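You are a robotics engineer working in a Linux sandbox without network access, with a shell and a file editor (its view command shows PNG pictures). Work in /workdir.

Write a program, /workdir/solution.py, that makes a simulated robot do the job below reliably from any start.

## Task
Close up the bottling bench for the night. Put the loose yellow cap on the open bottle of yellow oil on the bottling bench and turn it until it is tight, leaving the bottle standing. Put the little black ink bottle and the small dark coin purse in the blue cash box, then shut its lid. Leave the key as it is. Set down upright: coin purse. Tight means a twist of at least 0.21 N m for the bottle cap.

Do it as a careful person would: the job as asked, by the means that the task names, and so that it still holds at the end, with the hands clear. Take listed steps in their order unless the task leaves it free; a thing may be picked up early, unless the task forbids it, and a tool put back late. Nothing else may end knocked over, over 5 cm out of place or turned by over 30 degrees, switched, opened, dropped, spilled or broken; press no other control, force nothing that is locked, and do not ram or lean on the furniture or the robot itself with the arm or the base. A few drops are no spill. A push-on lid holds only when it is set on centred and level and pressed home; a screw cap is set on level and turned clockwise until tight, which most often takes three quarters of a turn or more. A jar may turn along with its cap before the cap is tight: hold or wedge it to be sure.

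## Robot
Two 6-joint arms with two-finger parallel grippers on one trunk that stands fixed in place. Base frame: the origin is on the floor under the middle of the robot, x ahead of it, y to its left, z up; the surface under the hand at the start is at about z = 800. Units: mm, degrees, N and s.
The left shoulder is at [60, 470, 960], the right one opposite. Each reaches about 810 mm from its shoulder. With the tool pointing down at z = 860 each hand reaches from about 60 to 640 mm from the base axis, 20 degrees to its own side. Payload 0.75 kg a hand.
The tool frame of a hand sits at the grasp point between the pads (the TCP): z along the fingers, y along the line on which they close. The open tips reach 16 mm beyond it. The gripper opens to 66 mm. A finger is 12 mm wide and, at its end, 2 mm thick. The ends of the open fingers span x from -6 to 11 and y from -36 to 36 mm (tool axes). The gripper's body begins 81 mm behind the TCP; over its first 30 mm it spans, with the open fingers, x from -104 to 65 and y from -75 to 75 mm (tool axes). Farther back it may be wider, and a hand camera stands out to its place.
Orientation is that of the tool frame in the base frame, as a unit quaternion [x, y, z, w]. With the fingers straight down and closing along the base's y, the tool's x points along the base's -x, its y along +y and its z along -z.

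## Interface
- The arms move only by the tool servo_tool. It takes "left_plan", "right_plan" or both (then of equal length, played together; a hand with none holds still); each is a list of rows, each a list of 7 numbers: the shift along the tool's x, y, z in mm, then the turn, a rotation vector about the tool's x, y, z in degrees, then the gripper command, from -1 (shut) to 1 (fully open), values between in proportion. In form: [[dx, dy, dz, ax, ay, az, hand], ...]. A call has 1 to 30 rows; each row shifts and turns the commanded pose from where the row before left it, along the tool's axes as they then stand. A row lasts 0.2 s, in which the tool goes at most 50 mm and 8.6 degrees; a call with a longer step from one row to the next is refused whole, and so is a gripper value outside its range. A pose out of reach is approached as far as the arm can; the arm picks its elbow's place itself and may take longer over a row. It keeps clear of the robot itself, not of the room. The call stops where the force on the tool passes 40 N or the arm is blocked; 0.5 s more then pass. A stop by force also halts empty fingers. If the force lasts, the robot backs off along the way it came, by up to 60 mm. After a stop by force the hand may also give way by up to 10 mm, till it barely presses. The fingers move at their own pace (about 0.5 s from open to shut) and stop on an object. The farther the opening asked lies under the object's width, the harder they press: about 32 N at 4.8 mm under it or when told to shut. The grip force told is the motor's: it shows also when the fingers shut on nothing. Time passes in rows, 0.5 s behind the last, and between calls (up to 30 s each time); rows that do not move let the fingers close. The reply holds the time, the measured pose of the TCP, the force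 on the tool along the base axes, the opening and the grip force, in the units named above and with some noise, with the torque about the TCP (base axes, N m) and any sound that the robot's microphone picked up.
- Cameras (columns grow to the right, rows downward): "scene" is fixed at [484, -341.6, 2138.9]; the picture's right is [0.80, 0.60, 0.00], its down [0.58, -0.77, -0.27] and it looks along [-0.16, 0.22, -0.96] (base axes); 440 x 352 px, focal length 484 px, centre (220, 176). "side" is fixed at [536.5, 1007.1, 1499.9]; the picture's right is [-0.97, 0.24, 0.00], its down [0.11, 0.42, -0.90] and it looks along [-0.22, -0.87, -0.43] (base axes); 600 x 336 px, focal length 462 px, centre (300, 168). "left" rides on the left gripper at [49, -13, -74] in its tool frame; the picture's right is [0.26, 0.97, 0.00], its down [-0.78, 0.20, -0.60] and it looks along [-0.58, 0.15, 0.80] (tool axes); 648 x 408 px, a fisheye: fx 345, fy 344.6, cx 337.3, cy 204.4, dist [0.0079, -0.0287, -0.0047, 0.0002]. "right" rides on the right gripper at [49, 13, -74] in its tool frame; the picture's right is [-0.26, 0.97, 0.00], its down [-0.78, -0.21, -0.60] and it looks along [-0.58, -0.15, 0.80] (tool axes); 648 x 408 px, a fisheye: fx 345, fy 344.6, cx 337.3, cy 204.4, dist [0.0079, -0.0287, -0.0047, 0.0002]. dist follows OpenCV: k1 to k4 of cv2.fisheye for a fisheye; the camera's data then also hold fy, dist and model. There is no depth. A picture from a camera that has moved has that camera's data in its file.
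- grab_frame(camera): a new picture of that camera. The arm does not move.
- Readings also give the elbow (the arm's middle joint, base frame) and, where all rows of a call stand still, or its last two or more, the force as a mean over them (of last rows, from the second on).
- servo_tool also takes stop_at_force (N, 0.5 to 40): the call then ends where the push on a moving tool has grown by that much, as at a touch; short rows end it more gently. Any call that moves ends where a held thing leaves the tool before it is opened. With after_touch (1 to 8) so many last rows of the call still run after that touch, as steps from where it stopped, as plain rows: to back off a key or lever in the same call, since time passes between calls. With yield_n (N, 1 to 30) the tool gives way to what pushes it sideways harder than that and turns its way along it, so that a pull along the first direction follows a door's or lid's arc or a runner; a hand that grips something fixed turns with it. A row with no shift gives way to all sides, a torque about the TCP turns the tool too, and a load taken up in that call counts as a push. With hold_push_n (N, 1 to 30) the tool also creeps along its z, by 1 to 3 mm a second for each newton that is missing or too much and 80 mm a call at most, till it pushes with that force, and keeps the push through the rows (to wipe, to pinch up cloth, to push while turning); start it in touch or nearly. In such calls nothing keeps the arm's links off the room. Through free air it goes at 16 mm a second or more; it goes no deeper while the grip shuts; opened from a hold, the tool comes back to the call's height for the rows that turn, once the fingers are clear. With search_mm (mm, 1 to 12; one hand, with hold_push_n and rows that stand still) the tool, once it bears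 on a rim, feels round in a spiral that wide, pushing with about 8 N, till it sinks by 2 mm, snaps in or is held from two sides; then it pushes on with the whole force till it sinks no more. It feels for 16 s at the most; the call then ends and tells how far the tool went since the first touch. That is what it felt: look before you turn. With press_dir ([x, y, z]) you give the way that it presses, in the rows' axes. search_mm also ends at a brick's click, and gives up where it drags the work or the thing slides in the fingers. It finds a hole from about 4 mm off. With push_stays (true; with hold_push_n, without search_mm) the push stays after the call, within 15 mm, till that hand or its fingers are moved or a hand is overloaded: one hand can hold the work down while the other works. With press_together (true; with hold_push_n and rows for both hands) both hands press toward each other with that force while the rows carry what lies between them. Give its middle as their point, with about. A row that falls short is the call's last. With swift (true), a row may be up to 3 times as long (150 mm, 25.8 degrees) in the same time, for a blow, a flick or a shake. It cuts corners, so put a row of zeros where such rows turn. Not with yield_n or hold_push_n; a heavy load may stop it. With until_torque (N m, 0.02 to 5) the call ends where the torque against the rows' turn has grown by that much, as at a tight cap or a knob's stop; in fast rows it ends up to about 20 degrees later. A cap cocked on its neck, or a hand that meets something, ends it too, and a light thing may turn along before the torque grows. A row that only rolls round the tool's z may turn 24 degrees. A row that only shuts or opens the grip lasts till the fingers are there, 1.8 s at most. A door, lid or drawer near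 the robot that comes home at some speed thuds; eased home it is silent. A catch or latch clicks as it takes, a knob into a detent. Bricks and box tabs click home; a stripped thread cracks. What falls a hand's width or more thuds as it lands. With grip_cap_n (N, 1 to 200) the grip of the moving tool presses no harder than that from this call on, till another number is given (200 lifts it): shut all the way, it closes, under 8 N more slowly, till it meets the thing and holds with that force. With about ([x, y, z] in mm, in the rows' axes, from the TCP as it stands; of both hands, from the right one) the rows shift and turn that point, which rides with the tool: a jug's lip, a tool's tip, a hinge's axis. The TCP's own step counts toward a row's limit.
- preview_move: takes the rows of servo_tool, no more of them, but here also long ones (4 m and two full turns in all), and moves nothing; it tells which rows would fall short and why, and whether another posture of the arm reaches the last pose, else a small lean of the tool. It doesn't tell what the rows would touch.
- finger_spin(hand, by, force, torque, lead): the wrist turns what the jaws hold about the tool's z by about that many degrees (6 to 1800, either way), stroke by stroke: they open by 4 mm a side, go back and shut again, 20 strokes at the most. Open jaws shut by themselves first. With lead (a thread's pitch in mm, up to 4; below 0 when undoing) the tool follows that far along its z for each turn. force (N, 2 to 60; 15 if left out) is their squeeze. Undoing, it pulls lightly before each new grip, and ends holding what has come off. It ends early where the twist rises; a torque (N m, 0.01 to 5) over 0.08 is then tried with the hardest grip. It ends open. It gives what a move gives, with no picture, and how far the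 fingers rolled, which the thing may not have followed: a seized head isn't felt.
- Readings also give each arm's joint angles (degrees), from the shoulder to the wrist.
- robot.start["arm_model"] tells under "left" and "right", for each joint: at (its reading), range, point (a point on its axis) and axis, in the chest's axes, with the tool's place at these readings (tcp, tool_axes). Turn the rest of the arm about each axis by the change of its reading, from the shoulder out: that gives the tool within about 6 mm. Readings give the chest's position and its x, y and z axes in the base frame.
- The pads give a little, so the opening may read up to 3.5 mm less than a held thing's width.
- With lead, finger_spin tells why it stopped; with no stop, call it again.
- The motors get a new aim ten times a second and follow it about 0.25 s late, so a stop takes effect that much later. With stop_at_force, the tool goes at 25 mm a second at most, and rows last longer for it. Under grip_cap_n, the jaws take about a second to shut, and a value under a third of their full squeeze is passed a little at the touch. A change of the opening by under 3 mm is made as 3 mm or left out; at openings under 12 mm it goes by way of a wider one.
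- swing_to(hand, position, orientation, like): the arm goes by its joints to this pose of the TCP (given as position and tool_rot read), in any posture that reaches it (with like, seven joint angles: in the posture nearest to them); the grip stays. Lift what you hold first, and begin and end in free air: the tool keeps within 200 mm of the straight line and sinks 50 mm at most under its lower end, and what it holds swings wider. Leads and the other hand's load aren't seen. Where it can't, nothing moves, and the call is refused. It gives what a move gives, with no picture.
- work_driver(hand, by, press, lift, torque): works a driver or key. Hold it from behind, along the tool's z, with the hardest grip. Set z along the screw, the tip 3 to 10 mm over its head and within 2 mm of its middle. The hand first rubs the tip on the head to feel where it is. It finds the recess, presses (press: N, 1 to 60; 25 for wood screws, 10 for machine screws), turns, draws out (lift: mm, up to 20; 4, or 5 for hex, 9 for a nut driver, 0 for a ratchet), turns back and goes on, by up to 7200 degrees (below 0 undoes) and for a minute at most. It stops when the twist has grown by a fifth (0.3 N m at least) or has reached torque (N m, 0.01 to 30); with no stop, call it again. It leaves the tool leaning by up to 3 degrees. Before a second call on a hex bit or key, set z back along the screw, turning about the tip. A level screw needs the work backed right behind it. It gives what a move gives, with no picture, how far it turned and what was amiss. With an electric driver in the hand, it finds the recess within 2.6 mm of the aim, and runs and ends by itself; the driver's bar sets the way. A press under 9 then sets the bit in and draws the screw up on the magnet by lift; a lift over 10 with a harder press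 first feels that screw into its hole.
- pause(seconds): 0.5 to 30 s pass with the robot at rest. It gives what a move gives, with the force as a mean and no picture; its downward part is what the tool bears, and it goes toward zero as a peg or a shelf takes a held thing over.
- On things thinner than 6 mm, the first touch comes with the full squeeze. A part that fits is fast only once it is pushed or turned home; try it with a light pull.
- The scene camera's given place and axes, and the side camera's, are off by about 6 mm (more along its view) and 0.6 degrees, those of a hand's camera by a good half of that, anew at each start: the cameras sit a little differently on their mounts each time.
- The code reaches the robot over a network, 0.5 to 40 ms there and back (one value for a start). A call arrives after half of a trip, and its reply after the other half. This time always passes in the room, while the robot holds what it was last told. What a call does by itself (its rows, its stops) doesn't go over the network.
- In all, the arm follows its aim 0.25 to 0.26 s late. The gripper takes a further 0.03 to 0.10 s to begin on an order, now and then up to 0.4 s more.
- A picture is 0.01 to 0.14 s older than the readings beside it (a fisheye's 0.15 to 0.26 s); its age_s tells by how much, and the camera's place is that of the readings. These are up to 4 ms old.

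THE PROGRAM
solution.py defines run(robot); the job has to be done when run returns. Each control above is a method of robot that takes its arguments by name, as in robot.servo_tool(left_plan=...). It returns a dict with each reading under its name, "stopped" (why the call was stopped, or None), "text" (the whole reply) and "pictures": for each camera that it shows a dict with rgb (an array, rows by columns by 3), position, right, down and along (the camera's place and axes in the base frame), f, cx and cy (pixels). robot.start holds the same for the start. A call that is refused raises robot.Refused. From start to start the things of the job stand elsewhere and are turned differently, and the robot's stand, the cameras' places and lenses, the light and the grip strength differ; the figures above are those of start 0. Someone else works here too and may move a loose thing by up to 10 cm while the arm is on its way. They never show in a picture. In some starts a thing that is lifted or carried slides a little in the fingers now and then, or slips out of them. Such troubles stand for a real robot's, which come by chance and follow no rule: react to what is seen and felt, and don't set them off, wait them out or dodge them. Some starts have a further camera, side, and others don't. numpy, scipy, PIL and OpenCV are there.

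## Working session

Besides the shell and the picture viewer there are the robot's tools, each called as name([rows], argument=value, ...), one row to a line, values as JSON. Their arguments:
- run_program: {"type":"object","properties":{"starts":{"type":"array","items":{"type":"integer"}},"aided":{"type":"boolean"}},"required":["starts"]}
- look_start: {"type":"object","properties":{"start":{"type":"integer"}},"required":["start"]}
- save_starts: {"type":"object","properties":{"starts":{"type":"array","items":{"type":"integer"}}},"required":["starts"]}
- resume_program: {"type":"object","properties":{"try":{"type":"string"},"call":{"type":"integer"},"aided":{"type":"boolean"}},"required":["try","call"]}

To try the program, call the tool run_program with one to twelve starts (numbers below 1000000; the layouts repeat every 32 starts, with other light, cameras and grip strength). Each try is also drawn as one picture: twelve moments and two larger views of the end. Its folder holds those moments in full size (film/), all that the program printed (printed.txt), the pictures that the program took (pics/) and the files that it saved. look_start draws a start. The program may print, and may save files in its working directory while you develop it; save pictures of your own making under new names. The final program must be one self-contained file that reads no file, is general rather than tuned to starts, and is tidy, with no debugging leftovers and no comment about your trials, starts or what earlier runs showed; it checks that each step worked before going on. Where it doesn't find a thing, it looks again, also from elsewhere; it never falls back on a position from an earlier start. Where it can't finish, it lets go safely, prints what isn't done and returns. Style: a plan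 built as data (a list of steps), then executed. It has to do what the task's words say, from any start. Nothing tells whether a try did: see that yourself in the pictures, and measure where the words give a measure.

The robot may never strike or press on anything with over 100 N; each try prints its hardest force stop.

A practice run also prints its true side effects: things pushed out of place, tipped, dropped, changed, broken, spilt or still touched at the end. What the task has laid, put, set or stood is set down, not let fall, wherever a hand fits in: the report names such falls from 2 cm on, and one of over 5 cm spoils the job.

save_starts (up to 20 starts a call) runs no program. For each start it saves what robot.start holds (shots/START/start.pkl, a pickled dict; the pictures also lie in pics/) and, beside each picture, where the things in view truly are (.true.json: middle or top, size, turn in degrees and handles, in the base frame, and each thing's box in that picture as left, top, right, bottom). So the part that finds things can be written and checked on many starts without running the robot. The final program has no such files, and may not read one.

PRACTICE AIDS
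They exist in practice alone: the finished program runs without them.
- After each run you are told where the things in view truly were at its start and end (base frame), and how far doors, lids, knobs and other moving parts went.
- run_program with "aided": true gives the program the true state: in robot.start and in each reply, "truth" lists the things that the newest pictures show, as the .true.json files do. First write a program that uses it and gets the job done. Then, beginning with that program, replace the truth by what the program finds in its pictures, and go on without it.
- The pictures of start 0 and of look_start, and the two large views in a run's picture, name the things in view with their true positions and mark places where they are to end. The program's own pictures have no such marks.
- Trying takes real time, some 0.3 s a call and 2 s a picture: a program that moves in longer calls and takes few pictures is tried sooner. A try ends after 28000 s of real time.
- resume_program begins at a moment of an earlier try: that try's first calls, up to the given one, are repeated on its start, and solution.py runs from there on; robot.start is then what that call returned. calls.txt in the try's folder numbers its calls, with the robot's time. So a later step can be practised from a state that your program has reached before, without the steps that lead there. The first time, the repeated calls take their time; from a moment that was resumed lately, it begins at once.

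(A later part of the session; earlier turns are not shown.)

```bash
cd /workdir; ls runs/040_start147 runs/040_start147/film | head -60; cut -c1-220 runs/040_start147/log.txt | tail -120
```

```text
runs/040_start147:
calls.txt
data.pkl
film
film.png
log.txt
pics
printed.txt
solution.py
state107.pkl
state229.pkl
state267.pkl
state336.pkl
state375.pkl
state39.pkl
state414.pkl
state453.pkl
state512.pkl

runs/040_start147/film:
00_0s.png
01_42s.png
02_92s.png
03_132s.png
04_186s.png
05_261s.png
06_323s.png
07_429s.png
08_552s.png
09_712s.png
10_752s.png
11_860s.png
STEP stow ink bottle coin purse 
  opt take the coin purse [-72.24   2.17  -0.03  30.89 -59.72  24.5  -60.31] [21. 23. 47. 45.]
  opt take the ink bottle None
  opt take the ink bottle None
## Trying to stow the ink: no room to take the ink bottle.
415 r recover/relax [ 257.6 -511.5 1158.8] lag [ 2 -5  0] J6 -16 F [-6  3 -9] Tz 0.02 w 65.9 
416 l recover/relax [ 248.9  500.6 1160.8] lag [-1  1  1] J6 -10 F [ 1  0 -2] Tz 0.07 w 65.6 
418 r round/grip [ 257.7 -511.5 1158.8] lag [ 2 -5  0] J6 -16 F [-7  3 -9] Tz -0.05 w 65.9 
419 r move_to/sweep [ 259.8 -449.1 1159.8] lag [ 5 -9  1] J6 9 F [ 9 -1  8] Tz 0.05 w 65.9 
421 r move_to/sweep [ 351.9 -307.7 1117.4] lag [-1 -5  3] J6 53 F [-11  -7  -7] Tz 0.08 w 65.9 
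423 r move_to/sweep [ 470.8 -330.8 1118.3] lag [ 2 -1  3] J6 10 F [-19  -5 -11] Tz -0.06 w 65.9 
425 r move_to/sweep [ 421.3 -414.8 1117.5] lag [ 7  0 -6] J6 -51 F [17  2  9] Tz 0.02 w 65.9 
427 r move_to/sweep [ 345.4 -308.3 1110.7] lag [ 5 -3 -4] J6 -51 F [14  6  8] Tz 0.06 w 65.9 
429 r move_to/sweep [ 316.6 -217.5 1130.9] lag [ 0 -5  0] J6 44 F [ -9 -10 -10] Tz 0.03 w 65.9 
431 r move_to/sweep [ 260.3 -159.8 1136.4] lag [-2 -7  0] J6 64 F [ -7 -12 -12] Tz -0.02 w 65.9 
433 r move_to/sweep [ 250.3 -300.6 1143.8] lag [ 4 -2 -1] J6 8 F [7 8 9] Tz -0.05 w 65.9 
435 r move_to/sweep [ 253.7 -504.8 1158.9] lag [ 6 -5 -1] J6 -13 F [ 9 -1  8] Tz -0.08 w 65.9 
436 l round/grip [ 248.9  500.5 1160.9] lag [-1  1  1] J6 -10 F [ 2 -1 -2] Tz 0.05 w 65.6 
437 l move_to/sweep [ 263.4  432.5 1157.1] lag [-6  2  2] J6 24 F [-9  3 -9] Tz -0.08 w 65.6 
439 l move_to/sweep [ 351.1  302.4 1115.2] lag [-6  3  5] J6 56 F [-11   7  -9] Tz 0.02 w 65.6 
441 l move_to/sweep [ 465.7  331.3 1113.6] lag [-2  2  6] J6 16 F [-18   6 -13] Tz 0.05 w 65.6 
443 l move_to/sweep [ 420.4  415.9 1117.2] lag [ 1  0 -3] J6 -53 F [16 -3  8] Tz 0.01 w 65.6 
445 l move_to/sweep [ 346.3  304.6 1114.9] lag [ 1  0 -2] J6 -54 F [13 -7  9] Tz -0.03 w 65.6 
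447 l move_to/sweep [ 317.4  219.5 1131.1] lag [-4  2  2] J6 43 F [-10  10 -10] Tz -0.05 w 65.6 
449 l move_to/sweep [ 243.3  171.2 1140.3] lag [ 0 -5 -4] J6 79 F [  9 -14  10] Tz -0.05 w 65.6 
451 l move_to/sweep [ 241.   292.8 1146.1] lag [-1 -2  0] J6 -3 F [ 6 -9  7] Tz 0.04 w 65.6 
453 l move_to/sweep [ 247.2  501.9 1160.8] lag [0 2 0] J6 -10 F [11  1  9] Tz 0.05 w 65.6 
  refine cash box [462.03 -13.98 800.  ] 104.7 0.56
  refine cash box [463.82 -13.95 800.  ] -9.38 0.3
  refine cash box [462.03 -13.97 800.  ] 104.7 0.56
  refine oil bottle [ 456.73 -199.38  800.  ] 147.46 0.55
  refine bottle cap [ 457.18 -197.64 1011.28] 0.0 0.78
  refine bottle cap [ 454.86 -199.1  1015.  ] 0.0 0.51
  refine capped bottle [689.17 422.77 800.  ] 0.0 0.69
  refine coin purse [507.47 328.67 800.  ] 0.0 0.75
  refine ink bottle [578.54 167.05 813.  ] 0.0 0.54
  saved 453
STEP stow coin purse 
  opt take the coin purse [-103.56   -0.14   -0.01   30.62  -62.58   22.21 -139.72] [20. 22. 46. 43.]
454 l pick/grip [ 246.3  502.  1160.7] lag [-1  2  0] J6 -10 F [7 0 4] Tz 0.08 w 39.7 
455 l move_to/sweep [505.6 337.6 902.2] lag [-3  1  6] J6 25 F [-17   6   0] Tz 0.0 w 39.7 
456 l pick/move_to [507.9 334.1 892.4] lag [-3  1  5] J6 25 F [-14   5   1] Tz -0.03 w 39.7 
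457 l pick/move_to [509.4 329.7 884.9] lag [-4  2  5] J6 26 F [-14   5   1] Tz 0.0 w 39.7 
  fit 103 confirm/refine coin purse [507.4 328.9 800. ] d [-0.   0.3  0. ] yaw 8 tilt 0.0 state 0.0 sup 0.88
  refine coin purse [507.43 328.93 800.  ] 0.0 0.18
459 l pick/glide [510.2 329.  879.1] lag [-1  1  7] J6 26 F [-2  2  4] Tz -0.02 w 39.7 
460 l pick/glide [509.3 329.2 873.3] lag [0 0 8] J6 27 F [ 4 -1  6] Tz 0.01 w 39.7 
461 l pick/glide [509.7 328.9 867.2] lag [ 1 -1 10] J6 26 F [ 2 -1  5] Tz -0.04 w 39.7 
462 l pick/glide [509.3 328.8 857.7] lag [ 1 -2  8] J6 26 F [ 2 -1  5] Tz 0.0 w 39.7 
463 l pick/glide [509.9 330.1 853.4] lag [ 1 -1  9] J6 25 F [ 4 -1  6] Tz -0.07 w 39.7 
464 l pick/glide [510.2 330.4 845.7] lag [2 0 8] J6 26 F [-1  1  4] Tz 0.05 w 39.7 
465 l pick/glide [510.4 330.  844. ] lag [2 0 9] J6 26 F [0 0 5] Tz 0.04 w 39.7 
466 l pick/glide [509.9 329.2 840. ] lag [2 0 8] J6 26 F [ 5 -1  4] Tz 0.03 w 39.7 
  fit 104 confirm/refine coin purse [508.  328.7 800. ] d [ 0.5 -0.   0. ] yaw 9 tilt 0.0 state 0.0 sup 0.84
  refine coin purse [508.01 328.65 800.  ] 0.0 0.22
468 l pick/grip [509.7 329.2 839.4] lag [2 0 7] J6 26 F [ 4 -2  8] Tz -0.07 w 22.4 
469 l pick/glide [507.7 329.7 839.7] lag [-3  2 -8] J6 26 F [10 -2 -6] Tz 0.03 w 22.4 
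470 l pick/glide [506.  329.9 849.1] lag [ -7   2 -15] J6 26 F [ -1   0 -10] Tz -0.05 w 22.4 
471 l pick/glide [509.6 328.9 859.2] lag [ -7   2 -15] J6 26 F [ -2  -1 -10] Tz 0.04 w 22.4 
472 l pick/glide [510.9 329.4 865.9] lag [ -5   2 -14] J6 26 F [-2  0 -9] Tz 0.03 w 22.4 
473 l pick/glide [510.8 329.5 871.2] lag [ -4   3 -15] J6 26 F [ 0  0 -9] Tz -0.05 w 22.4 
474 l pick/glide [509.7 329.5 878.1] lag [ -4   3 -15] J6 26 F [ -1   2 -11] Tz 0.0 w 22.4 
475 l pick/glide [509.1 328.9 884.4] lag [ -5   3 -15] J6 26 F [ -1   0 -10] Tz 0.05 w 22.4 
  fit 105 measure_load/fit coin purse [508.2 330.  844.3] d [ 1.1  0.9 -0.7] yaw 8 tilt 0.9 state 0.0 sup 0.67
  fit 105 measure_load/fit coin purse [508.5 330.  844. ] d [ 1.4  1.  -1. ] yaw 8 tilt 0.6 state 0.0 sup 0.64
  fit 105 measure_load/fit coin purse [508.9 329.8 843.7] d [1.6 1.1 4.4] yaw 8 tilt 0.4 state 0.0 sup 0.64
  fit 105 measure_load/fit coin purse [508.1 330.2 841.1] d [1.2 1.7 7.5] yaw 8 tilt 0.7 state 0.0 sup 0.59
  fit 105 measure_load/fit coin purse [509.2 330.5 828.6] d [1.7 1.6 0.6] yaw 8 tilt 0.6 state 0.0 sup 0.37
  fit 105 measure_load/fit coin purse [510.5 331.1 817.5] d [ 3.2  2.  -4.9] yaw 8 tilt 0.8 state 0.0 sup 0.32
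  fit 105 measure_load/fit coin purse [511.9 331.2 808.3] d [ 4.6  2.1 -8.4] yaw 8 tilt 1.0 state 0.0 sup 0.35
  held [ 0.59  0.75 11.81] [ -0.29  -0.71 -57.29]
  opt put the coin purse down [-67.45  21.9  -39.43] [21. 21.]
477 l move_to/sweep [ 428.8  282.8 1066.9] lag [  0   1 -12] J6 21 F [ 0  0 -9] Tz 0.0 w 22.4 
478 l move_to/sweep [ 320.2  107.2 1092.6] lag [ -1  -3 -10] J6 29 F [  9 -14   6] Tz 0.06 w 22.4 
479 l move_to/sweep [398.7  21.2 889. ] lag [-1  3  2] J6 5 F [-16  19  -2] Tz -0.01 w 22.4 
  fit 106 measure_load/fit coin purse [399.9  23.  846.5] d [ 0.4  0.1 -2.5] yaw -49 tilt 1.8 state 0.0 sup 0.67
  fit 106 measure_load/fit coin purse [399.9  23.  846.5] d [ 0.4  0.1 -2.5] yaw -49 tilt 1.8 state 0.0 sup 0.68
  fit 106 measure_load/fit coin purse [400.   22.9 846.4] d [0.4 0.1 3.1] yaw -49 tilt 1.8 state 0.0 sup 0.65
  fit 106 measure_load/fit coin purse [400.   22.9 845.5] d [0.6 0.2 8. ] yaw -49 tilt 1.4 state 0.0 sup 0.65
  fit 106 measure_load/fit coin purse [399.6  23.2 832.6] d [0.4 0.4 0.7] yaw -49 tilt 1.2 state 0.0 sup 0.41
  fit 106 measure_load/fit coin purse [399.7  23.1 827.6] d [0.3 0.4 1.4] yaw -49 tilt 1.4 state 0.0 sup 0.41
  fit 106 measure_load/fit coin purse [399.8  23.  821.2] d [0.3 0.4 0.7] yaw -49 tilt 1.4 state 0.0 sup 0.37
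  held [ 0.35  1.09 14.29] [ -0.16  -1.38 -57.28]
481 l set_down/glide [400.5  19.2 883.4] lag [1 1 5] J6 5 F [-5  5  2] Tz 0.01 w 22.4 
482 l set_down/glide [399.2  20.3 872.8] lag [1 1 1] J6 5 F [ 6 -8  4] Tz -0.01 w 22.4 
483 l set_down/glide [398.5  19.7 872.9] lag [1 2 3] J6 4 F [-13  16  -1] Tz -0.01 w 22.4 
484 l set_down/glide [396.7  19.8 863.4] lag [-1  3  2] J6 4 F [-16  21   0] Tz -0.04 w 22.4 
485 l set_down/glide [399.9  16.1 858.7] lag [0 1 2] J6 4 F [ 2 -3  4] Tz -0.08 w 22.4 
486 l set_down/lower [399.1  18.9 853.9] lag [ 1  2 -1] J6 4 F [ 2 -3  1] Tz 0.03 w 22.4 
487 l set_down/lower [398.7  19.4 855.5] lag [ 1  3 -2] J6 4 F [-14  18  -2] Tz -0.01 w 22.4 
488 l set_down/lower [398.3  17.2 857.3] lag [0 3 1] J6 4 F [-15  19  -1] Tz 0.03 w 22.4 
489 l set_down/lower [398.7  16.5 853.7] lag [1 0 3] J6 4 F [ 5 -6  4] Tz 0.06 w 22.4 
490 l set_down/lower [398.5  18.7 850.4] lag [1 1 2] J6 4 F [-12  16   0] Tz 0.04 w 22.4 
491 l set_down/lower [398.5  18.7 848.4] lag [1 2 1] J6 4 F [-18  23   0] Tz 0.01 w 22.4 
492 l set_down/lower [399.9  17.2 847.8] lag [ 2  1 -1] J6 4 F [ 6 -8  3] Tz 0.01 w 22.4 
493 l set_down/lower [399.3  17.8 845.8] lag [ 2  2 -3] J6 4 F [ 10 -12   1] Tz -0.01 w 22.4 
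494 l set_down/lower [399.2  18.2 845.2] lag [ 2  2 -5] J6 4 F [ 10 -13   4] Tz 0.09 w 22.4 
495 l set_down/lower [398.9  18.5 845.1] lag [ 3  3 -4] J6 4 F [ 16 -20   5] Tz 0.05 w 22.4 
496 l set_down/lower [398.9  18.3 845.1] lag [3 2 6] J6 4 F [-16  22   3] Tz 0.07 w 22.4 
497 l set_down/lower [399.2  17.3 845.1] lag [ 4  1 12] J6 4 F [ 3 -2 11] Tz -0.07 w 22.4 
498 l lower/relax [400.4  17.4 845.1] lag [ 0  2 -8] J6 4 F [ 12 -16   1] Tz 0.02 w 22.4 
499 l let_go/grip [400.6  17.1 845.1] lag [ 0  1 -8] J6 4 F [ 8 -9  2] Tz -0.04 w 40.3 
500 l let_go/glide [400.3  19.6 845. ] lag [  0   4 -16] J6 4 F [ 0  0 -6] Tz -0.04 w 40.3 
501 l let_go/glide [400.9  16.8 854.1] lag [  0   4 -20] J6 4 F [ 17 -21  -2] Tz -0.04 w 40.3 
502 l let_go/glide [400.   16.3 861.2] lag [ -1   3 -19] J6 4 F [ 14 -18  -4] Tz -0.04 w 40.3 
503 l let_go/glide [398.2  18.6 862.9] lag [ -3   4 -21] J6 4 F [-1  2 -7] Tz 0.01 w 40.3 
504 l let_go/glide [400.1  17.8 870.9] lag [ -3   4 -21] J6 4 F [ 7 -9 -5] Tz -0.01 w 40.3 
505 l let_go/glide [400.   17.5 873.4] lag [ -3   4 -22] J6 4 F [ 3 -4 -6] Tz 0.06 w 40.3 
506 l let_go/glide [401.6  16.7 880.7] lag [ -2   3 -22] J6 4 F [ 5 -7 -6] Tz 0.04 w 40.3 
507 l let_go/glide [402.1  16.5 888. ] lag [  0   2 -19] J6 3 F [ 12 -16  -3] Tz 0.01 w 40.3 
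508 l let_go/glide [400.2  18.8 891.9] lag [  0   3 -13] J6 4 F [-6  7 -6] Tz -0.01 w 40.3 
  fit 107 confirm/refine coin purse [399.4  18.7 804. ] d [0.3 0.  0. ] yaw -49 tilt 0.0 state 0.0 sup 0.8
  refine coin purse [399.4  18.7 804. ] 0.0 1.13
510 l visit/move_to [400.7  18.7 898.5] lag [  0   2 -18] J6 5 F [ 20 -27   2] Tz -0.04 w 40.3 
511 l move_to/sweep [ 402.2   52.2 1050. ] lag [ -3  -2 -14] J6 8 F [ 16 -19   8] Tz -0.06 w 40.3 
512 l move_to/sweep [ 244.9  502.4 1159.1] lag [-2  3 -1] J6 -10 F [9 2 9] Tz -0.04 w 40.3 
  saved 512
STEP empty_hands 
## Not done: stow the ink; shut the lid.
cpu 318.42
```

```bash
cd /workdir; cat parts/p6_job.py
```

```text
# ---------------------------------------------------------------- the job

HOVER = 45.0            # how far over a grasp the hand begins and ends
SPARE_OPENING = 14.0    # how much wider than a thing the fingers are opened
LEAST_ROOM = 2.0        # clearance under which a grasp is not tried
FOUND = 0.34            # score from which a search counts as a find
STROKE = 280.0          # how far the wrist turns the cap with one grip
RESISTS = 0.14          # torque reading from which the cap is near its seat
TIGHT = 0.21            # twist of a tight cap
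# Where the left hand looks over the bench from, as x, y, z and yaw; the right hand's round is the mirror image.
ROUND = [(270, 430, 1150, 0), (350, 300, 1110, 40), (470, 320, 1110, 0), (420, 400, 1110, -70), (350, 300, 1110, -70),
         (330, 220, 1130, -10), (260, 160, 1130, 15), (255, 290, 1140, -35)]
PARK = (250, 500, 1160, 0)

# Where a thing may be put: a function from values to its pose and their bounds; then functions from that pose
# to further rooms and a cost, and to the poses by which the thing gets there; and the kind of thing it may touch.
Target = namedtuple("Target", "pose bounds rate way touches",
                    defaults=(lambda pose: ([], 0.0), lambda pose: [pose.shifted(UP * HOVER), pose], None))


class NoRoom(Failed):
    """No pose of the hand was found that is in reach and clear of things."""


def optimise(rate, bounds, failure):
    """The values within bounds for which rate, which gives a list of rooms and a cost, is best."""
    def penalty(values):
        rooms, cost = rate(values)
        return (np.maximum(MARGIN - np.array(rooms), 0) ** 2).sum() / 15 + cost

    found = []
    for seed, enough in enumerate((12, 8, LEAST_ROOM)):
        found.append(differential_evolution(penalty, bounds, strategy="rand1bin", maxiter=12 * len(bounds), popsize=8, tol=0,
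                                            atol=0.1, mutation=(0.3, 0.8), seed=seed, polish=False).x)
        values = min(found, key=penalty)
        if min(rate(values)[0]) >= enough:
            return values
    raise NoRoom(failure)


class Things(dict):
    """The things whose places are known, by kind."""

    def __missing__(self, kind):
        raise Failed(f"the {kind.name} is not to be seen")


class Job:
    """The robot, what it knows of the bench, and the steps of the job."""

    def __init__(self, robot):
        self.robot, self.arms = robot, [Arm(robot, "right"), Arm(robot, "left")]
        self.map, self.things = None, Things()
        self.bottle_home = None     # where the bottle stood, if it had to be fetched
        self.torques = []           # the torque readings while the cap was turned
        self.in_doubt = False       # whether things may have changed since they were last seen

    # ---- looking

    def holder(self, kind):
        return next((arm for arm in self.arms if type(arm.held) is kind), None)

    def arm_for(self, kind):
        return self.holder(kind) or min(self.arms, key=lambda arm: norm(self.things[kind].middle() - arm.chain.shoulder))

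    def others(self, *kinds):
        return [thing for kind, thing in self.things.items() if kind not in kinds and not self.holder(kind)]

    def solids(self, *without):
        platform = block([-300, -900, 0], [195, 900, BENCH_Z + 45])
        return [platform] + [solid for thing in self.others(*without) for solid in thing.solids()]

    def visit(self, arm, x, y, z, yaw):
        side = np.sign(arm.chain.shoulder[1])
        arm.move_to(hand_pose(np.array([x, side * y, z]), side * yaw), self.solids())

    def park(self, but=None):
        for arm in self.arms:
            if arm is not but and norm(abs(arm.tool().place) - PARK[:3]) > 40:
                self.visit(arm, *PARK)

    def scene(self):
        self.park()
        view = View(self.robot.grab_frame(camera="scene")["pictures"]["scene"])
        if self.map:
            view.place, view.axes = self.map.scene.place, self.map.scene.axes
        return view

    def round(self, arm):
        """Pictures from a round over the bench, whose stops differ a little each time."""
        views = []
        arm.grip(0 if arm.held else WIDE_OPEN)
        for stop in ROUND:
            self.visit(arm, *(stop + arm.random.uniform([-15, -5, 0, -15], [5, 15, 10, 15])))
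            views.append(arm.look().without(arm.load().parts() if arm.held else []))
        self.park()
        return views

    def find(self, views, kind):
        """Look for a thing where it was, then over the whole bench, standing or fallen; forget it if it is nowhere."""
        known, box = self.things.get(kind), self.things.get(CashBox)
        if known and known is not box and box and box.holds(known) and box.state < 45:
            return
        guesses = [self.things.pop(kind)] if known else []
        if known and kind is CashBox:
            guesses += [known.at(state=0), known.at(state=known.WIDE_OPEN)]
        if kind is Cap and Bottle in self.things:
            guesses.append(self.things[Bottle].seated_cap())
        thing, score = max([(None, 0)] + [refine(views, guess, self.others(), 8) for guess in guesses], key=lambda fit: fit[1] or 0)
        for fall in ([0, 0, 0], *kind.falls):
            if (score or 0) < FOUND:
                thing, score = search(views, kind(Pose(np.zeros(3), rot(fall))).rested(), self.others(), np.array([450, 0]), 650)
        if score >= FOUND:
            self.things[kind] = thing.rested(BENCH_Z + box.FLOOR) if CashBox in self.things and box.holds(thing) else thing

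    def look_around(self):
        """Find all things anew, and calibrate the arms on the way if that is still to do."""
        views = [self.scene()]
        bench = self.map or BenchMap(views[0], [arm.chain for arm in self.arms])
        for arm in self.arms:
            views += self.round(arm)
            if not self.map and not bench.calibrate(views[-len(ROUND):]):
                for each in self.arms:
                    each.chain.error[:] = 0
                raise Failed(f"the {arm.side} hand's pictures of the bench do not agree")
        self.map = bench
        for kind in (CashBox, Bottle, Cap, CappedBottle, Purse, Ink):
            if not self.holder(kind):
                self.find(views, kind)

    def confirm(self, kind, *views):
        """A thing's place as pictures show it, which has to be close to where it was."""
        known = self.things[kind]
        thing, score = refine(views, known, self.others(kind), 8)
        if not score or score < 0.06 or norm(thing.pose.place - known.pose.place) > 12:
            raise Failed(f"the {kind.name} is not seen where it should be")
        return thing

    def look_closely(self, arm, kind, learn=False):
        """A thing's place as the hand right over it sees it; the clear bottle shows too poorly from there."""
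        if kind is Bottle:
            return self.things[kind]
        view = arm.look()
        if learn:
            self.map.learn(view)
        return self.confirm(kind, view)

    def measure_load(self, arm):
        """See how the held thing sits in the fingers; a large slide has to fit clearly better than a small one."""
        view, tool, load = arm.look(), arm.tool(), arm.load()
        height = np.ptp(np.vstack(load.parts())[:, 2])

        def fit(slide, pivoting, reaches, credit=0.0):
            thing, support = fit_outline([view], load.at(load.pose.shifted(-UP * slide * height)),
                                         [4, 0.7, 4, 0.5, pivoting, 0.5, 0], reaches, tool.axes)
            return support + likeness([view], thing) + credit, support, thing

        fits = [fit(0, 0.5, (2, 1.5, 1), 0.15), fit(0, load.pivoting, (8, 5, 3, 1.5, 1))]
        fits += [fit(slide, load.pivoting, (3, 2, 1.5, 1)) for slide in (0.1, 0.2, 0.3, 0.4, 0.5)]
        _, support, thing = max(fits, key=lambda each: each[0])
        if support > 0.42:
            arm.held = thing.at(tool.inverse() @ thing.pose)

    # ---- places and grasps

    def in_box(self, kind, reserved=None):
        """The cash box's floor as a target, less some balls that are to stay free."""
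        box = self.things[CashBox]

        def rate(pose):
            return [] if reserved is None else [(distances(reserved[0], kind(pose).solids()) - reserved[1]).min()], 0.0

        return Target(lambda x, y, yaw: box.pose @ standing(x, y, box.FLOOR, yaw), [(-105, 105), (-65, 50), (-200, 200)], rate)

    def on_neck(self):
        """The bottle's mouth as a target for the cap.

        The cap fits more closely than the arm can aim. So it comes down tilted, with its low edge beside the neck,
        is drawn against the neck, which centres the two, and only then is levelled.
        """
        mouth = self.things[Bottle].pose.outward(UP * Bottle.HEIGHT)
        out = towards(self.arm_for(Cap).heading(mouth))

        def way(level):
            tilted = level.turned(20 * np.cross(out, UP), mouth)
            return [tilted.shifted(by * out + up * UP) for by, up in ((-4, HOVER), (-4, 14), (-4, 1.5), (2.5, 1.5))] + [
                level.shifted(2 * out - 3 * UP)]

        return Target(lambda yaw: standing(*mouth, yaw), [(-200, 200)], way=way, touches=Bottle)

    def on_bench(self, kind, near, more_rooms=lambda pose: []):
        """Bare wood near a point as a target."""
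        place, axes = self.things[kind].pose
        bare = self.map.bare_wood(place)

        def rate(pose):
            return [bare(pose.place) - 20, *more_rooms(pose)], 0.1 * norm((pose.place - near)[:2]) + norm(pose.axes - axes)[0]

        return Target(lambda x, y, yaw: standing(x, y, yaw=yaw), [(250, 650), (-600, 600), (-200, 200)], rate)

    def aside(self, kind):
        """Free bench in easy reach as a target."""
        return self.on_bench(kind, self.arm_for(kind).chain.shoulder * [1, 0.85, 1] + [340, 0, 0])

    @staticmethod
    def rate_placing(arm, held, target, values, solids):
        goal = target.pose(*values)
        (rooms, cost), (first, *_, last) = target.rate(goal), target.way(goal)
        return rooms + [arm.room(pose @ held.pose.inverse(), solids, held, held.width + SPARE_OPENING)
                        for pose in (first, last)], cost

    def plan_placing(self, arm, target):
        """The best pose for the held thing within a target."""
        solids = np.array(self.solids(target.touches))
        return target.pose(*optimise(lambda values: self.rate_placing(arm, arm.held, target, values, solids),
                                     target.bounds, f"no room to put the {arm.held.name} down"))

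    def plan_grasp(self, kind, target):
        """A tool pose in a thing's frame that leaves room both where it is and within a target, and its pose there."""
        arm, thing = self.arm_for(kind), self.things[kind]
        solids, around_target = np.array(self.solids(kind)), np.array(self.solids(kind, target.touches))
        heading, lies = arm.heading(thing.middle()), thing.lies()

        def tool(turn, lean, along, height):
            yaw = bearing(thing.pose.axes[:, 2 * lies]) + 180 * (turn > 0) if thing.period or lies else heading + turn
            return hand_pose(thing.pose.outward([along, 0, height]), yaw, lean, PINCH)

        def rate(values):
            pose = tool(*values[:4])
            rooms, cost = self.rate_placing(arm, thing.at(pose.inverse() @ thing.pose), target, values[4:], around_target)
            rooms += [arm.room(pose.shifted(UP * lift), solids, None, thing.width + SPARE_OPENING) for lift in (0, HOVER)]
            return rooms, cost + abs(values[1:4]) @ [0.1, 0.3, 0.1]

        bounds = [(-170, 170), (-45, 55), (-thing.grip_span, thing.grip_span), thing.grip_heights] + target.bounds
        values = optimise(rate, bounds, f"no room to take the {thing.name}")
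        return thing.pose.inverse() @ tool(*values[:4]), target.pose(*values[4:])

    # ---- handling

    def pick(self, kind, target, lift=HOVER):
        """Take a thing in a way that suits a target, looking twice on the way down; gives the arm that holds it."""
        arm = self.arm_for(kind)
        if type(arm.held) is kind:
            return arm
        if arm.held:
            self.empty_hands()
        grasp = self.plan_grasp(kind, target)[0]
        self.park(but=arm)
        arm.grip(kind.width + SPARE_OPENING)
        arm.move_to((self.things[kind].pose @ grasp).shifted(UP * HOVER), self.solids())
        pose = self.look_closely(arm, kind, learn=True).pose @ grasp
        arm.settle(pose.shifted(UP * HOVER), 4)
        arm.glide(pose.shifted(UP * 6))
        arm.glide(pose, 3.5)
        thing = self.look_closely(arm, kind)
        arm.settle(thing.pose @ grasp, 1.2)
        arm.grip(0)
        width = arm.reading("grip_width")
        if abs(width + 1.5 - thing.width) > 6:
            raise Failed(f"the fingers shut to {width:.0f} mm, so not on the {thing.name}")
        held = thing.at(arm.tool().inverse() @ thing.pose)
        arm.held = held.at(held.pose.shifted([0, -held.pose.outward(grasp.outward(PINCH))[1], 0]))
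        arm.glide(arm.tool().shifted(UP * lift))
        return arm

    def carry(self, arm, target):
        """Bring the held thing over its best place within a target; gives its pose there."""
        self.measure_load(arm)
        goal = self.plan_placing(arm, target)
        arm.move_to(target.way(goal)[0] @ arm.held.pose.inverse(), self.solids())
        self.measure_load(arm)
        return goal

    def let_go(self, arm):
        thing, arm.held = arm.load(), None
        self.things[type(thing)] = thing
        above = arm.tool().shifted(UP * HOVER)
        arm.grip(thing.width + SPARE_OPENING)
        arm.glide(above, 5)

    def set_down(self, arm, goal):
        """Lower the held thing till it stands, let go, and see that it is there."""
        kind, pose = type(arm.held), goal @ arm.held.pose.inverse()
        arm.glide(pose.shifted(UP * 12))
        height = arm.lower(pose, 15)
        if height > 18:
            raise Failed(f"the {kind.name} was held up {height:.0f} mm over its place")
        self.let_go(arm)
        self.things[kind] = self.things[kind].at(goal)
        self.things[kind] = self.look_closely(arm, kind)

    def move(self, kind, target):
        arm = self.pick(kind, target)
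        self.set_down(arm, self.carry(arm, target))

    def shift_bottle(self, target):
        """Take the bottle by its top, and bring it straight to a target, close over the bench."""
        arm = self.pick(Bottle, target, 14)
        self.set_down(arm, self.plan_placing(arm, target))
        self.things[Bottle] = self.confirm(Bottle, *self.round(arm))

    def swing_lid(self, angle):
        """Take the lid's rim between the open fingers and ease it to an angle, so that it never falls freely."""
        box = self.things[CashBox]
        angles, low = np.linspace(box.state, max(angle, 11), 4), min(box.state, angle)
        solids = [np.array(self.solids(CashBox) + box.at(state=now + 3).solids()) for now in angles]

        def fork(now, flip, along, *turns):
            """The tool in the lid's frame, with the rim on its lower finger's pad, 20 mm behind the tip."""
            inward, dip = (np.interp(now, [low, max(box.state, angle)], pair) for pair in (turns[:2], turns[2:]))
            side = 1 if flip > 0 else -1
            rim = np.array([np.clip(along, -125, 125), max(abs(along) - 125, 0) - 171, 0])
            axes = hand_pose(rim, inward, 90 - dip).axes @ rot(UP * 90 * side)
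            return Pose(rim - axes @ [2, -side * WIDE_OPEN / 2, -4], axes)

        def tool(now, values):
            return box.pose @ box.at(state=now).hinge() @ fork(now, *values)

        def rate(values):
            arm, rooms = self.arms[int(values[0])], []
            for now, each in zip(angles, solids):
                rooms.append(arm.room(tool(now, values[1:]), each, None, WIDE_OPEN) + 8)
                tips = fork(now, *values[1:]).outward(lattice([2], [-33, 33], [16]))
                rooms += [2 * min(125 - abs(x), 171 + y) - 8 for x, y, z in tips if now > 55 or z < tips[:, 2].mean()]
            rooms.append(90 - abs(np.diff([arm.reach(tool(now, values[1:]))[0] for now in angles], axis=0)).max())
            for end in (0, -1):
                pose = tool(angles[end], values[1:])
                rooms.append(arm.room(pose.shifted(-55 * pose.axes[:, 2]), solids[end], None, WIDE_OPEN))
            return rooms, 0.0

        choice, *values = optimise(rate, [(0, 1.99), (-1, 1), (-175, 175), (-20, 200), (-20, 200), (-20, 45), (-35, 35)],
                                   "no room to take the lid")
        arm, first = self.arms[int(choice)], tool(box.state - 4, values)
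        self.park(but=arm)
        arm.grip(WIDE_OPEN)
        arm.move_to(first.shifted(-55 * first.axes[:, 2]), self.solids())
        arm.glide(first)
        for now in np.linspace(box.state - 4, angle, int(abs(box.state - angle) / 2.5) + 2)[1:]:
            if norm(arm.nudge(tool(now, values))) > 16:
                raise Failed(f"the lid does not go past {now:.0f} degrees")
        return arm, tool(angle, values)

    def check_lid(self, angle):
        """Look at the lid from both sides and from above."""
        self.things[CashBox], views = self.things[CashBox].at(state=angle), []
        for arm in self.arms:
            self.park(but=arm)
            self.visit(arm, 400, 330, 1100, -90)
            views.append(arm.look())
            self.map.learn(views[-1])
        self.things[CashBox] = box = self.confirm(CashBox, self.scene(), *views)
        if abs(box.state - angle) > 5:
            raise Failed(f"the lid stands at {box.state:.0f} degrees")

    def sight_neck(self, arm):
        """Look straight down into the bottle's mouth, and correct its place by that."""
        bottle, solids = self.things[Bottle], self.solids()
        mouth, eye = bottle.pose.outward(UP * (Bottle.HEIGHT - 4)), self.map.eye(arm.chain)
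        yaw, = optimise(lambda values: ([arm.room(hand_pose(mouth + UP * 145, values[0], -12, eye), solids, arm.held) - 5],
                                        0.01 * abs(wrap(values[0] - bearing(-arm.tool().axes[:, 0])))),
                        [(-200, 200)], "no room to look into the bottle")
        pose = hand_pose(mouth + UP * 145, yaw, -12, eye)
        arm.move_to(pose, solids)
        arm.settle(pose, 2)
        found, score = find_neck(arm.look().without(arm.load().parts()), mouth)
        if score < 2:
            raise Failed("the bottle's mouth is not seen where it should be")
        self.things[Bottle] = bottle.at(bottle.pose.shifted(found - mouth))

    def sight_cap(self, arm):
        """Look at the cap on the bottle from close above, and correct the places of both by that."""
        cap, support = fit_outline([arm.look()], self.things[Cap], [6, 6, 4, 0, 0, 0, 0], (8, 4, 2, 1))
        if support < 0.6:
            raise Failed("the cap is not seen where it was set")
        bottle = self.things[Bottle]
        self.things[Cap], self.things[Bottle] = cap, bottle.at(bottle.pose.shifted(cap.pose.place - bottle.pose.place)).rested()

    def grip_cap(self, arm, turn):
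        """Take the cap on the bottle from straight above, with the wrist turned so far from its middle."""
        def pose():
            cap = self.things[Cap]
            return hand_pose(cap.pose.outward(UP * 18), arm.heading(cap.pose.place) + turn)

        arm.grip(Cap.width + SPARE_OPENING)
        arm.move_to(pose().shifted(UP * 32), self.solids(Bottle))
        for height in (14, 0):
            self.sight_cap(arm)
            arm.glide(pose().shifted(UP * height), 4)
        arm.settle(pose(), 0.8)
        arm.grip(0)
        if abs(arm.reading("grip_width") + 1.5 - Cap.width) > 4:
            raise Failed("the fingers did not shut on the cap")

    def twist_reached(self):
        """The greatest torque that was read for a while, less that of the free turn, which holds the wrist's friction."""
        torques = np.array(self.torques)
        return np.convolve(torques, np.ones(4) / 4).max() - np.median(torques[torques < RESISTS])

    def twist(self, arm):
        """Turn the gripped cap clockwise by one stroke.

        The bottle is pressed to the bench so that it does not turn along. With the joints' friction on top of
        that, the reading may touch the force limit; the press is then built up again.
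        """
        end, torques = arm.aim[5] + STROKE, self.torques
        torques.append(0.0)
        for force in (5, 10, 14):
            arm.ease_to(arm.aim + arm.push(force, 0.6))
        for _ in range(50):
            force, gain, turn = (27, 0.4, 3) if torques[-1] > RESISTS else (16, 0.25, 10)
            step = arm.push(force, gain) + np.eye(6)[5] * turn
            with contextlib.suppress(Failed):
                arm.follow([arm.aim + step / 2, arm.aim + step], retries=0)
                torques.append(arm.reading("ft_torque")[2])
            if (self.twist_reached() > TIGHT + 0.045 or min(torques[-12:]) > RESISTS or arm.aim[5] > end
                    or arm.tool().place[2] < BENCH_Z + Bottle.HEIGHT):
                break
        arm.relax()

    def recover(self):
        """After a mishap: raise the hands, put down what they hold and see how things stand."""
        for arm in self.arms:
            with contextlib.suppress(Failed):
                arm.relax()
                if type(arm.held) is Bottle:
                    self.set_down(arm, arm.load().rested().pose)
            with contextlib.suppress(Failed):
                tool = arm.tool()
                if tool.place[2] < BENCH_Z + 270:
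                    arm.grip(0 if arm.held else max(arm.opening, arm.reading("grip_width") + SPARE_OPENING * (arm.opening == 0)))
                    arm.move_to(tool.shifted(0.1 * (arm.chain.shoulder - tool.place) + UP * 0.9 * (BENCH_Z + 300 - tool.place[2])),
                                self.solids())
        with contextlib.suppress(Failed):
            self.empty_hands()
        self.look_around()

    def empty_hands(self):
        for arm in self.arms:
            if arm.held:
                self.move(type(arm.held), self.aside(type(arm.held)))
        self.park()

    # ---- the steps

    def survey(self):
        if not self.map:
            self.look_around()
        for kind in (CashBox, Bottle, Cap, Purse, Ink):
            self.arm_for(kind)

    def fetch_bottle(self):
        """Bring the bottle nearer if the hand cannot stand upright over it."""
        arm, bottle = self.arm_for(Bottle), self.things[Bottle]

        def rooms(pose):
            over = hand_pose(pose.outward(UP * (Bottle.HEIGHT + 50)), arm.heading(pose.place))
            way = np.vstack(np.linspace(bottle.pose.place, pose.place, 6)[2:] + lattice([0], [0], [10, 90, 170])[:, None])
            return [arm.chain.inverse(*over)[1] - 14, distances(way, self.solids(Bottle)).min() - 30,
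                    (norm(pose.place - self.things[Cap].pose.place) - 55) / 2]

        if rooms(bottle.pose)[0] < 0:
            self.bottle_home = self.bottle_home or bottle.pose
            self.shift_bottle(self.on_bench(Bottle, bottle.pose.place, rooms))

    def seat_cap(self):
        """Lower the cap till it sinks over the bottle's neck."""
        if not self.holder(Cap) and self.things[Bottle].holds(self.things[Cap]):
            return
        arm = self.pick(Cap, self.on_neck())
        for _ in range(3):
            self.sight_neck(arm)
            target = self.on_neck()
            goal = self.carry(arm, target)
            for pose in target.way(goal)[1:]:
                arm.glide(pose @ arm.held.pose.inverse(), 4)
                arm.settle(pose @ arm.held.pose.inverse(), 1.5)
            if arm.lower(goal @ arm.held.pose.inverse(), 18) < -13:
                raise Failed("the cap does not come to rest on the bottle")
            self.measure_load(arm)
            cap = arm.load().pose
            if cap.place[2] < goal.place[2] - 4 and norm((cap.place - goal.place)[:2]) < 8 and tilt(cap.axes) < 12:
                self.let_go(arm)
                return
            arm.glide(arm.tool().shifted(UP * 25), 4)
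        raise Failed("the cap stays on the rim of the bottle's mouth")

    def tighten_cap(self):
        """Turn the cap stroke by stroke; one that is only just tight gets another stroke."""
        arm = self.arm_for(Bottle)
        self.things[Cap] = Cap(standing(*self.things[Cap].pose.place))
        for margin in (0.03, 0.03, 0.02, 0.01, 0):
            self.grip_cap(arm, STROKE / 2)
            self.twist(arm)
            above = arm.tool().shifted(UP * 32)
            arm.grip(Cap.width + SPARE_OPENING)
            arm.glide(above, 5)
            self.sight_cap(arm)
            if sum(torque < RESISTS for torque in self.torques) < 8:
                raise Failed("the cap jams at once, as a cocked one does")
            if self.twist_reached() > TIGHT + margin:
                self.things[Bottle].grip_heights = Bottle.BY_THE_CAP
                return
        raise Failed("the cap does not get tight")

    def return_bottle(self):
        """Put the bottle back if it was fetched from far; its cap counts as part of it from here on."""
        if self.bottle_home and norm(self.things[Bottle].pose.place - self.bottle_home.place) > 38:
            if Cap in self.things and self.things[Bottle].holds(self.things[Cap]):
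                del self.things[Cap]
            self.shift_bottle(Target(lambda yaw: standing(*self.bottle_home.place, yaw), [(-10, 25)]))

    def open_lid(self):
        """Lay the lid right back if it stands between the stowing arm and the box."""
        box = self.things[CashBox]
        opened = box.at(state=box.WIDE_OPEN).solids()

        def gap(kind):
            return distances(self.things[kind].pose.place + lattice([0], [0], [60, 140, 220]), opened).min()

        if box.state < 90 and box.pose.inward(self.arm_for(Ink).chain.shoulder)[1] > 0 and gap(Bottle) > 55:
            for kind in (Ink, Purse):
                if gap(kind) < 40:
                    self.move(kind, self.aside(kind))
            arm, pose = self.swing_lid(box.WIDE_OPEN - 4)
            arm.glide(pose.shifted(-55 * pose.axes[:, 2]))
            self.check_lid(box.WIDE_OPEN)

    def stow(self, kind, following=None):
        """Stand a thing in the box, leaving the hand room for the one that follows."""
        if kind is Purse and self.things[kind].lies():
            raise Failed("the coin purse lies flat, and so is too wide for the fingers")
        if not self.holder(kind) and self.things[CashBox].holds(self.things[kind]):
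            return
        reserved = None
        with contextlib.suppress(Failed):
            if following:
                grasp, goal = self.plan_grasp(following, self.in_box(following))
                arm = self.arm_for(following)
                reserved = arm.balls(arm.reach(goal @ grasp)[0], following(grasp.inverse()), following.width + SPARE_OPENING)
        try:
            self.move(kind, self.in_box(kind, reserved))
        except NoRoom:
            self.move(kind, self.aside(kind))
            self.move(kind, self.in_box(kind))

    def shut_lid(self):
        if self.things[CashBox].state > 15:
            arm, pose = self.swing_lid(8)
            tip = pose.outward(lattice([2], [-37, 37], [16]))[:, 2].min()
            pose = pose.shifted(UP * (BENCH_Z + 60 - tip))
            arm.glide(pose, 3)
            arm.glide(pose.shifted(-36 * towards(bearing(pose.axes[:, 2]))), 3)
            arm.glide(arm.tool().shifted(UP * HOVER))
        self.check_lid(0)
```

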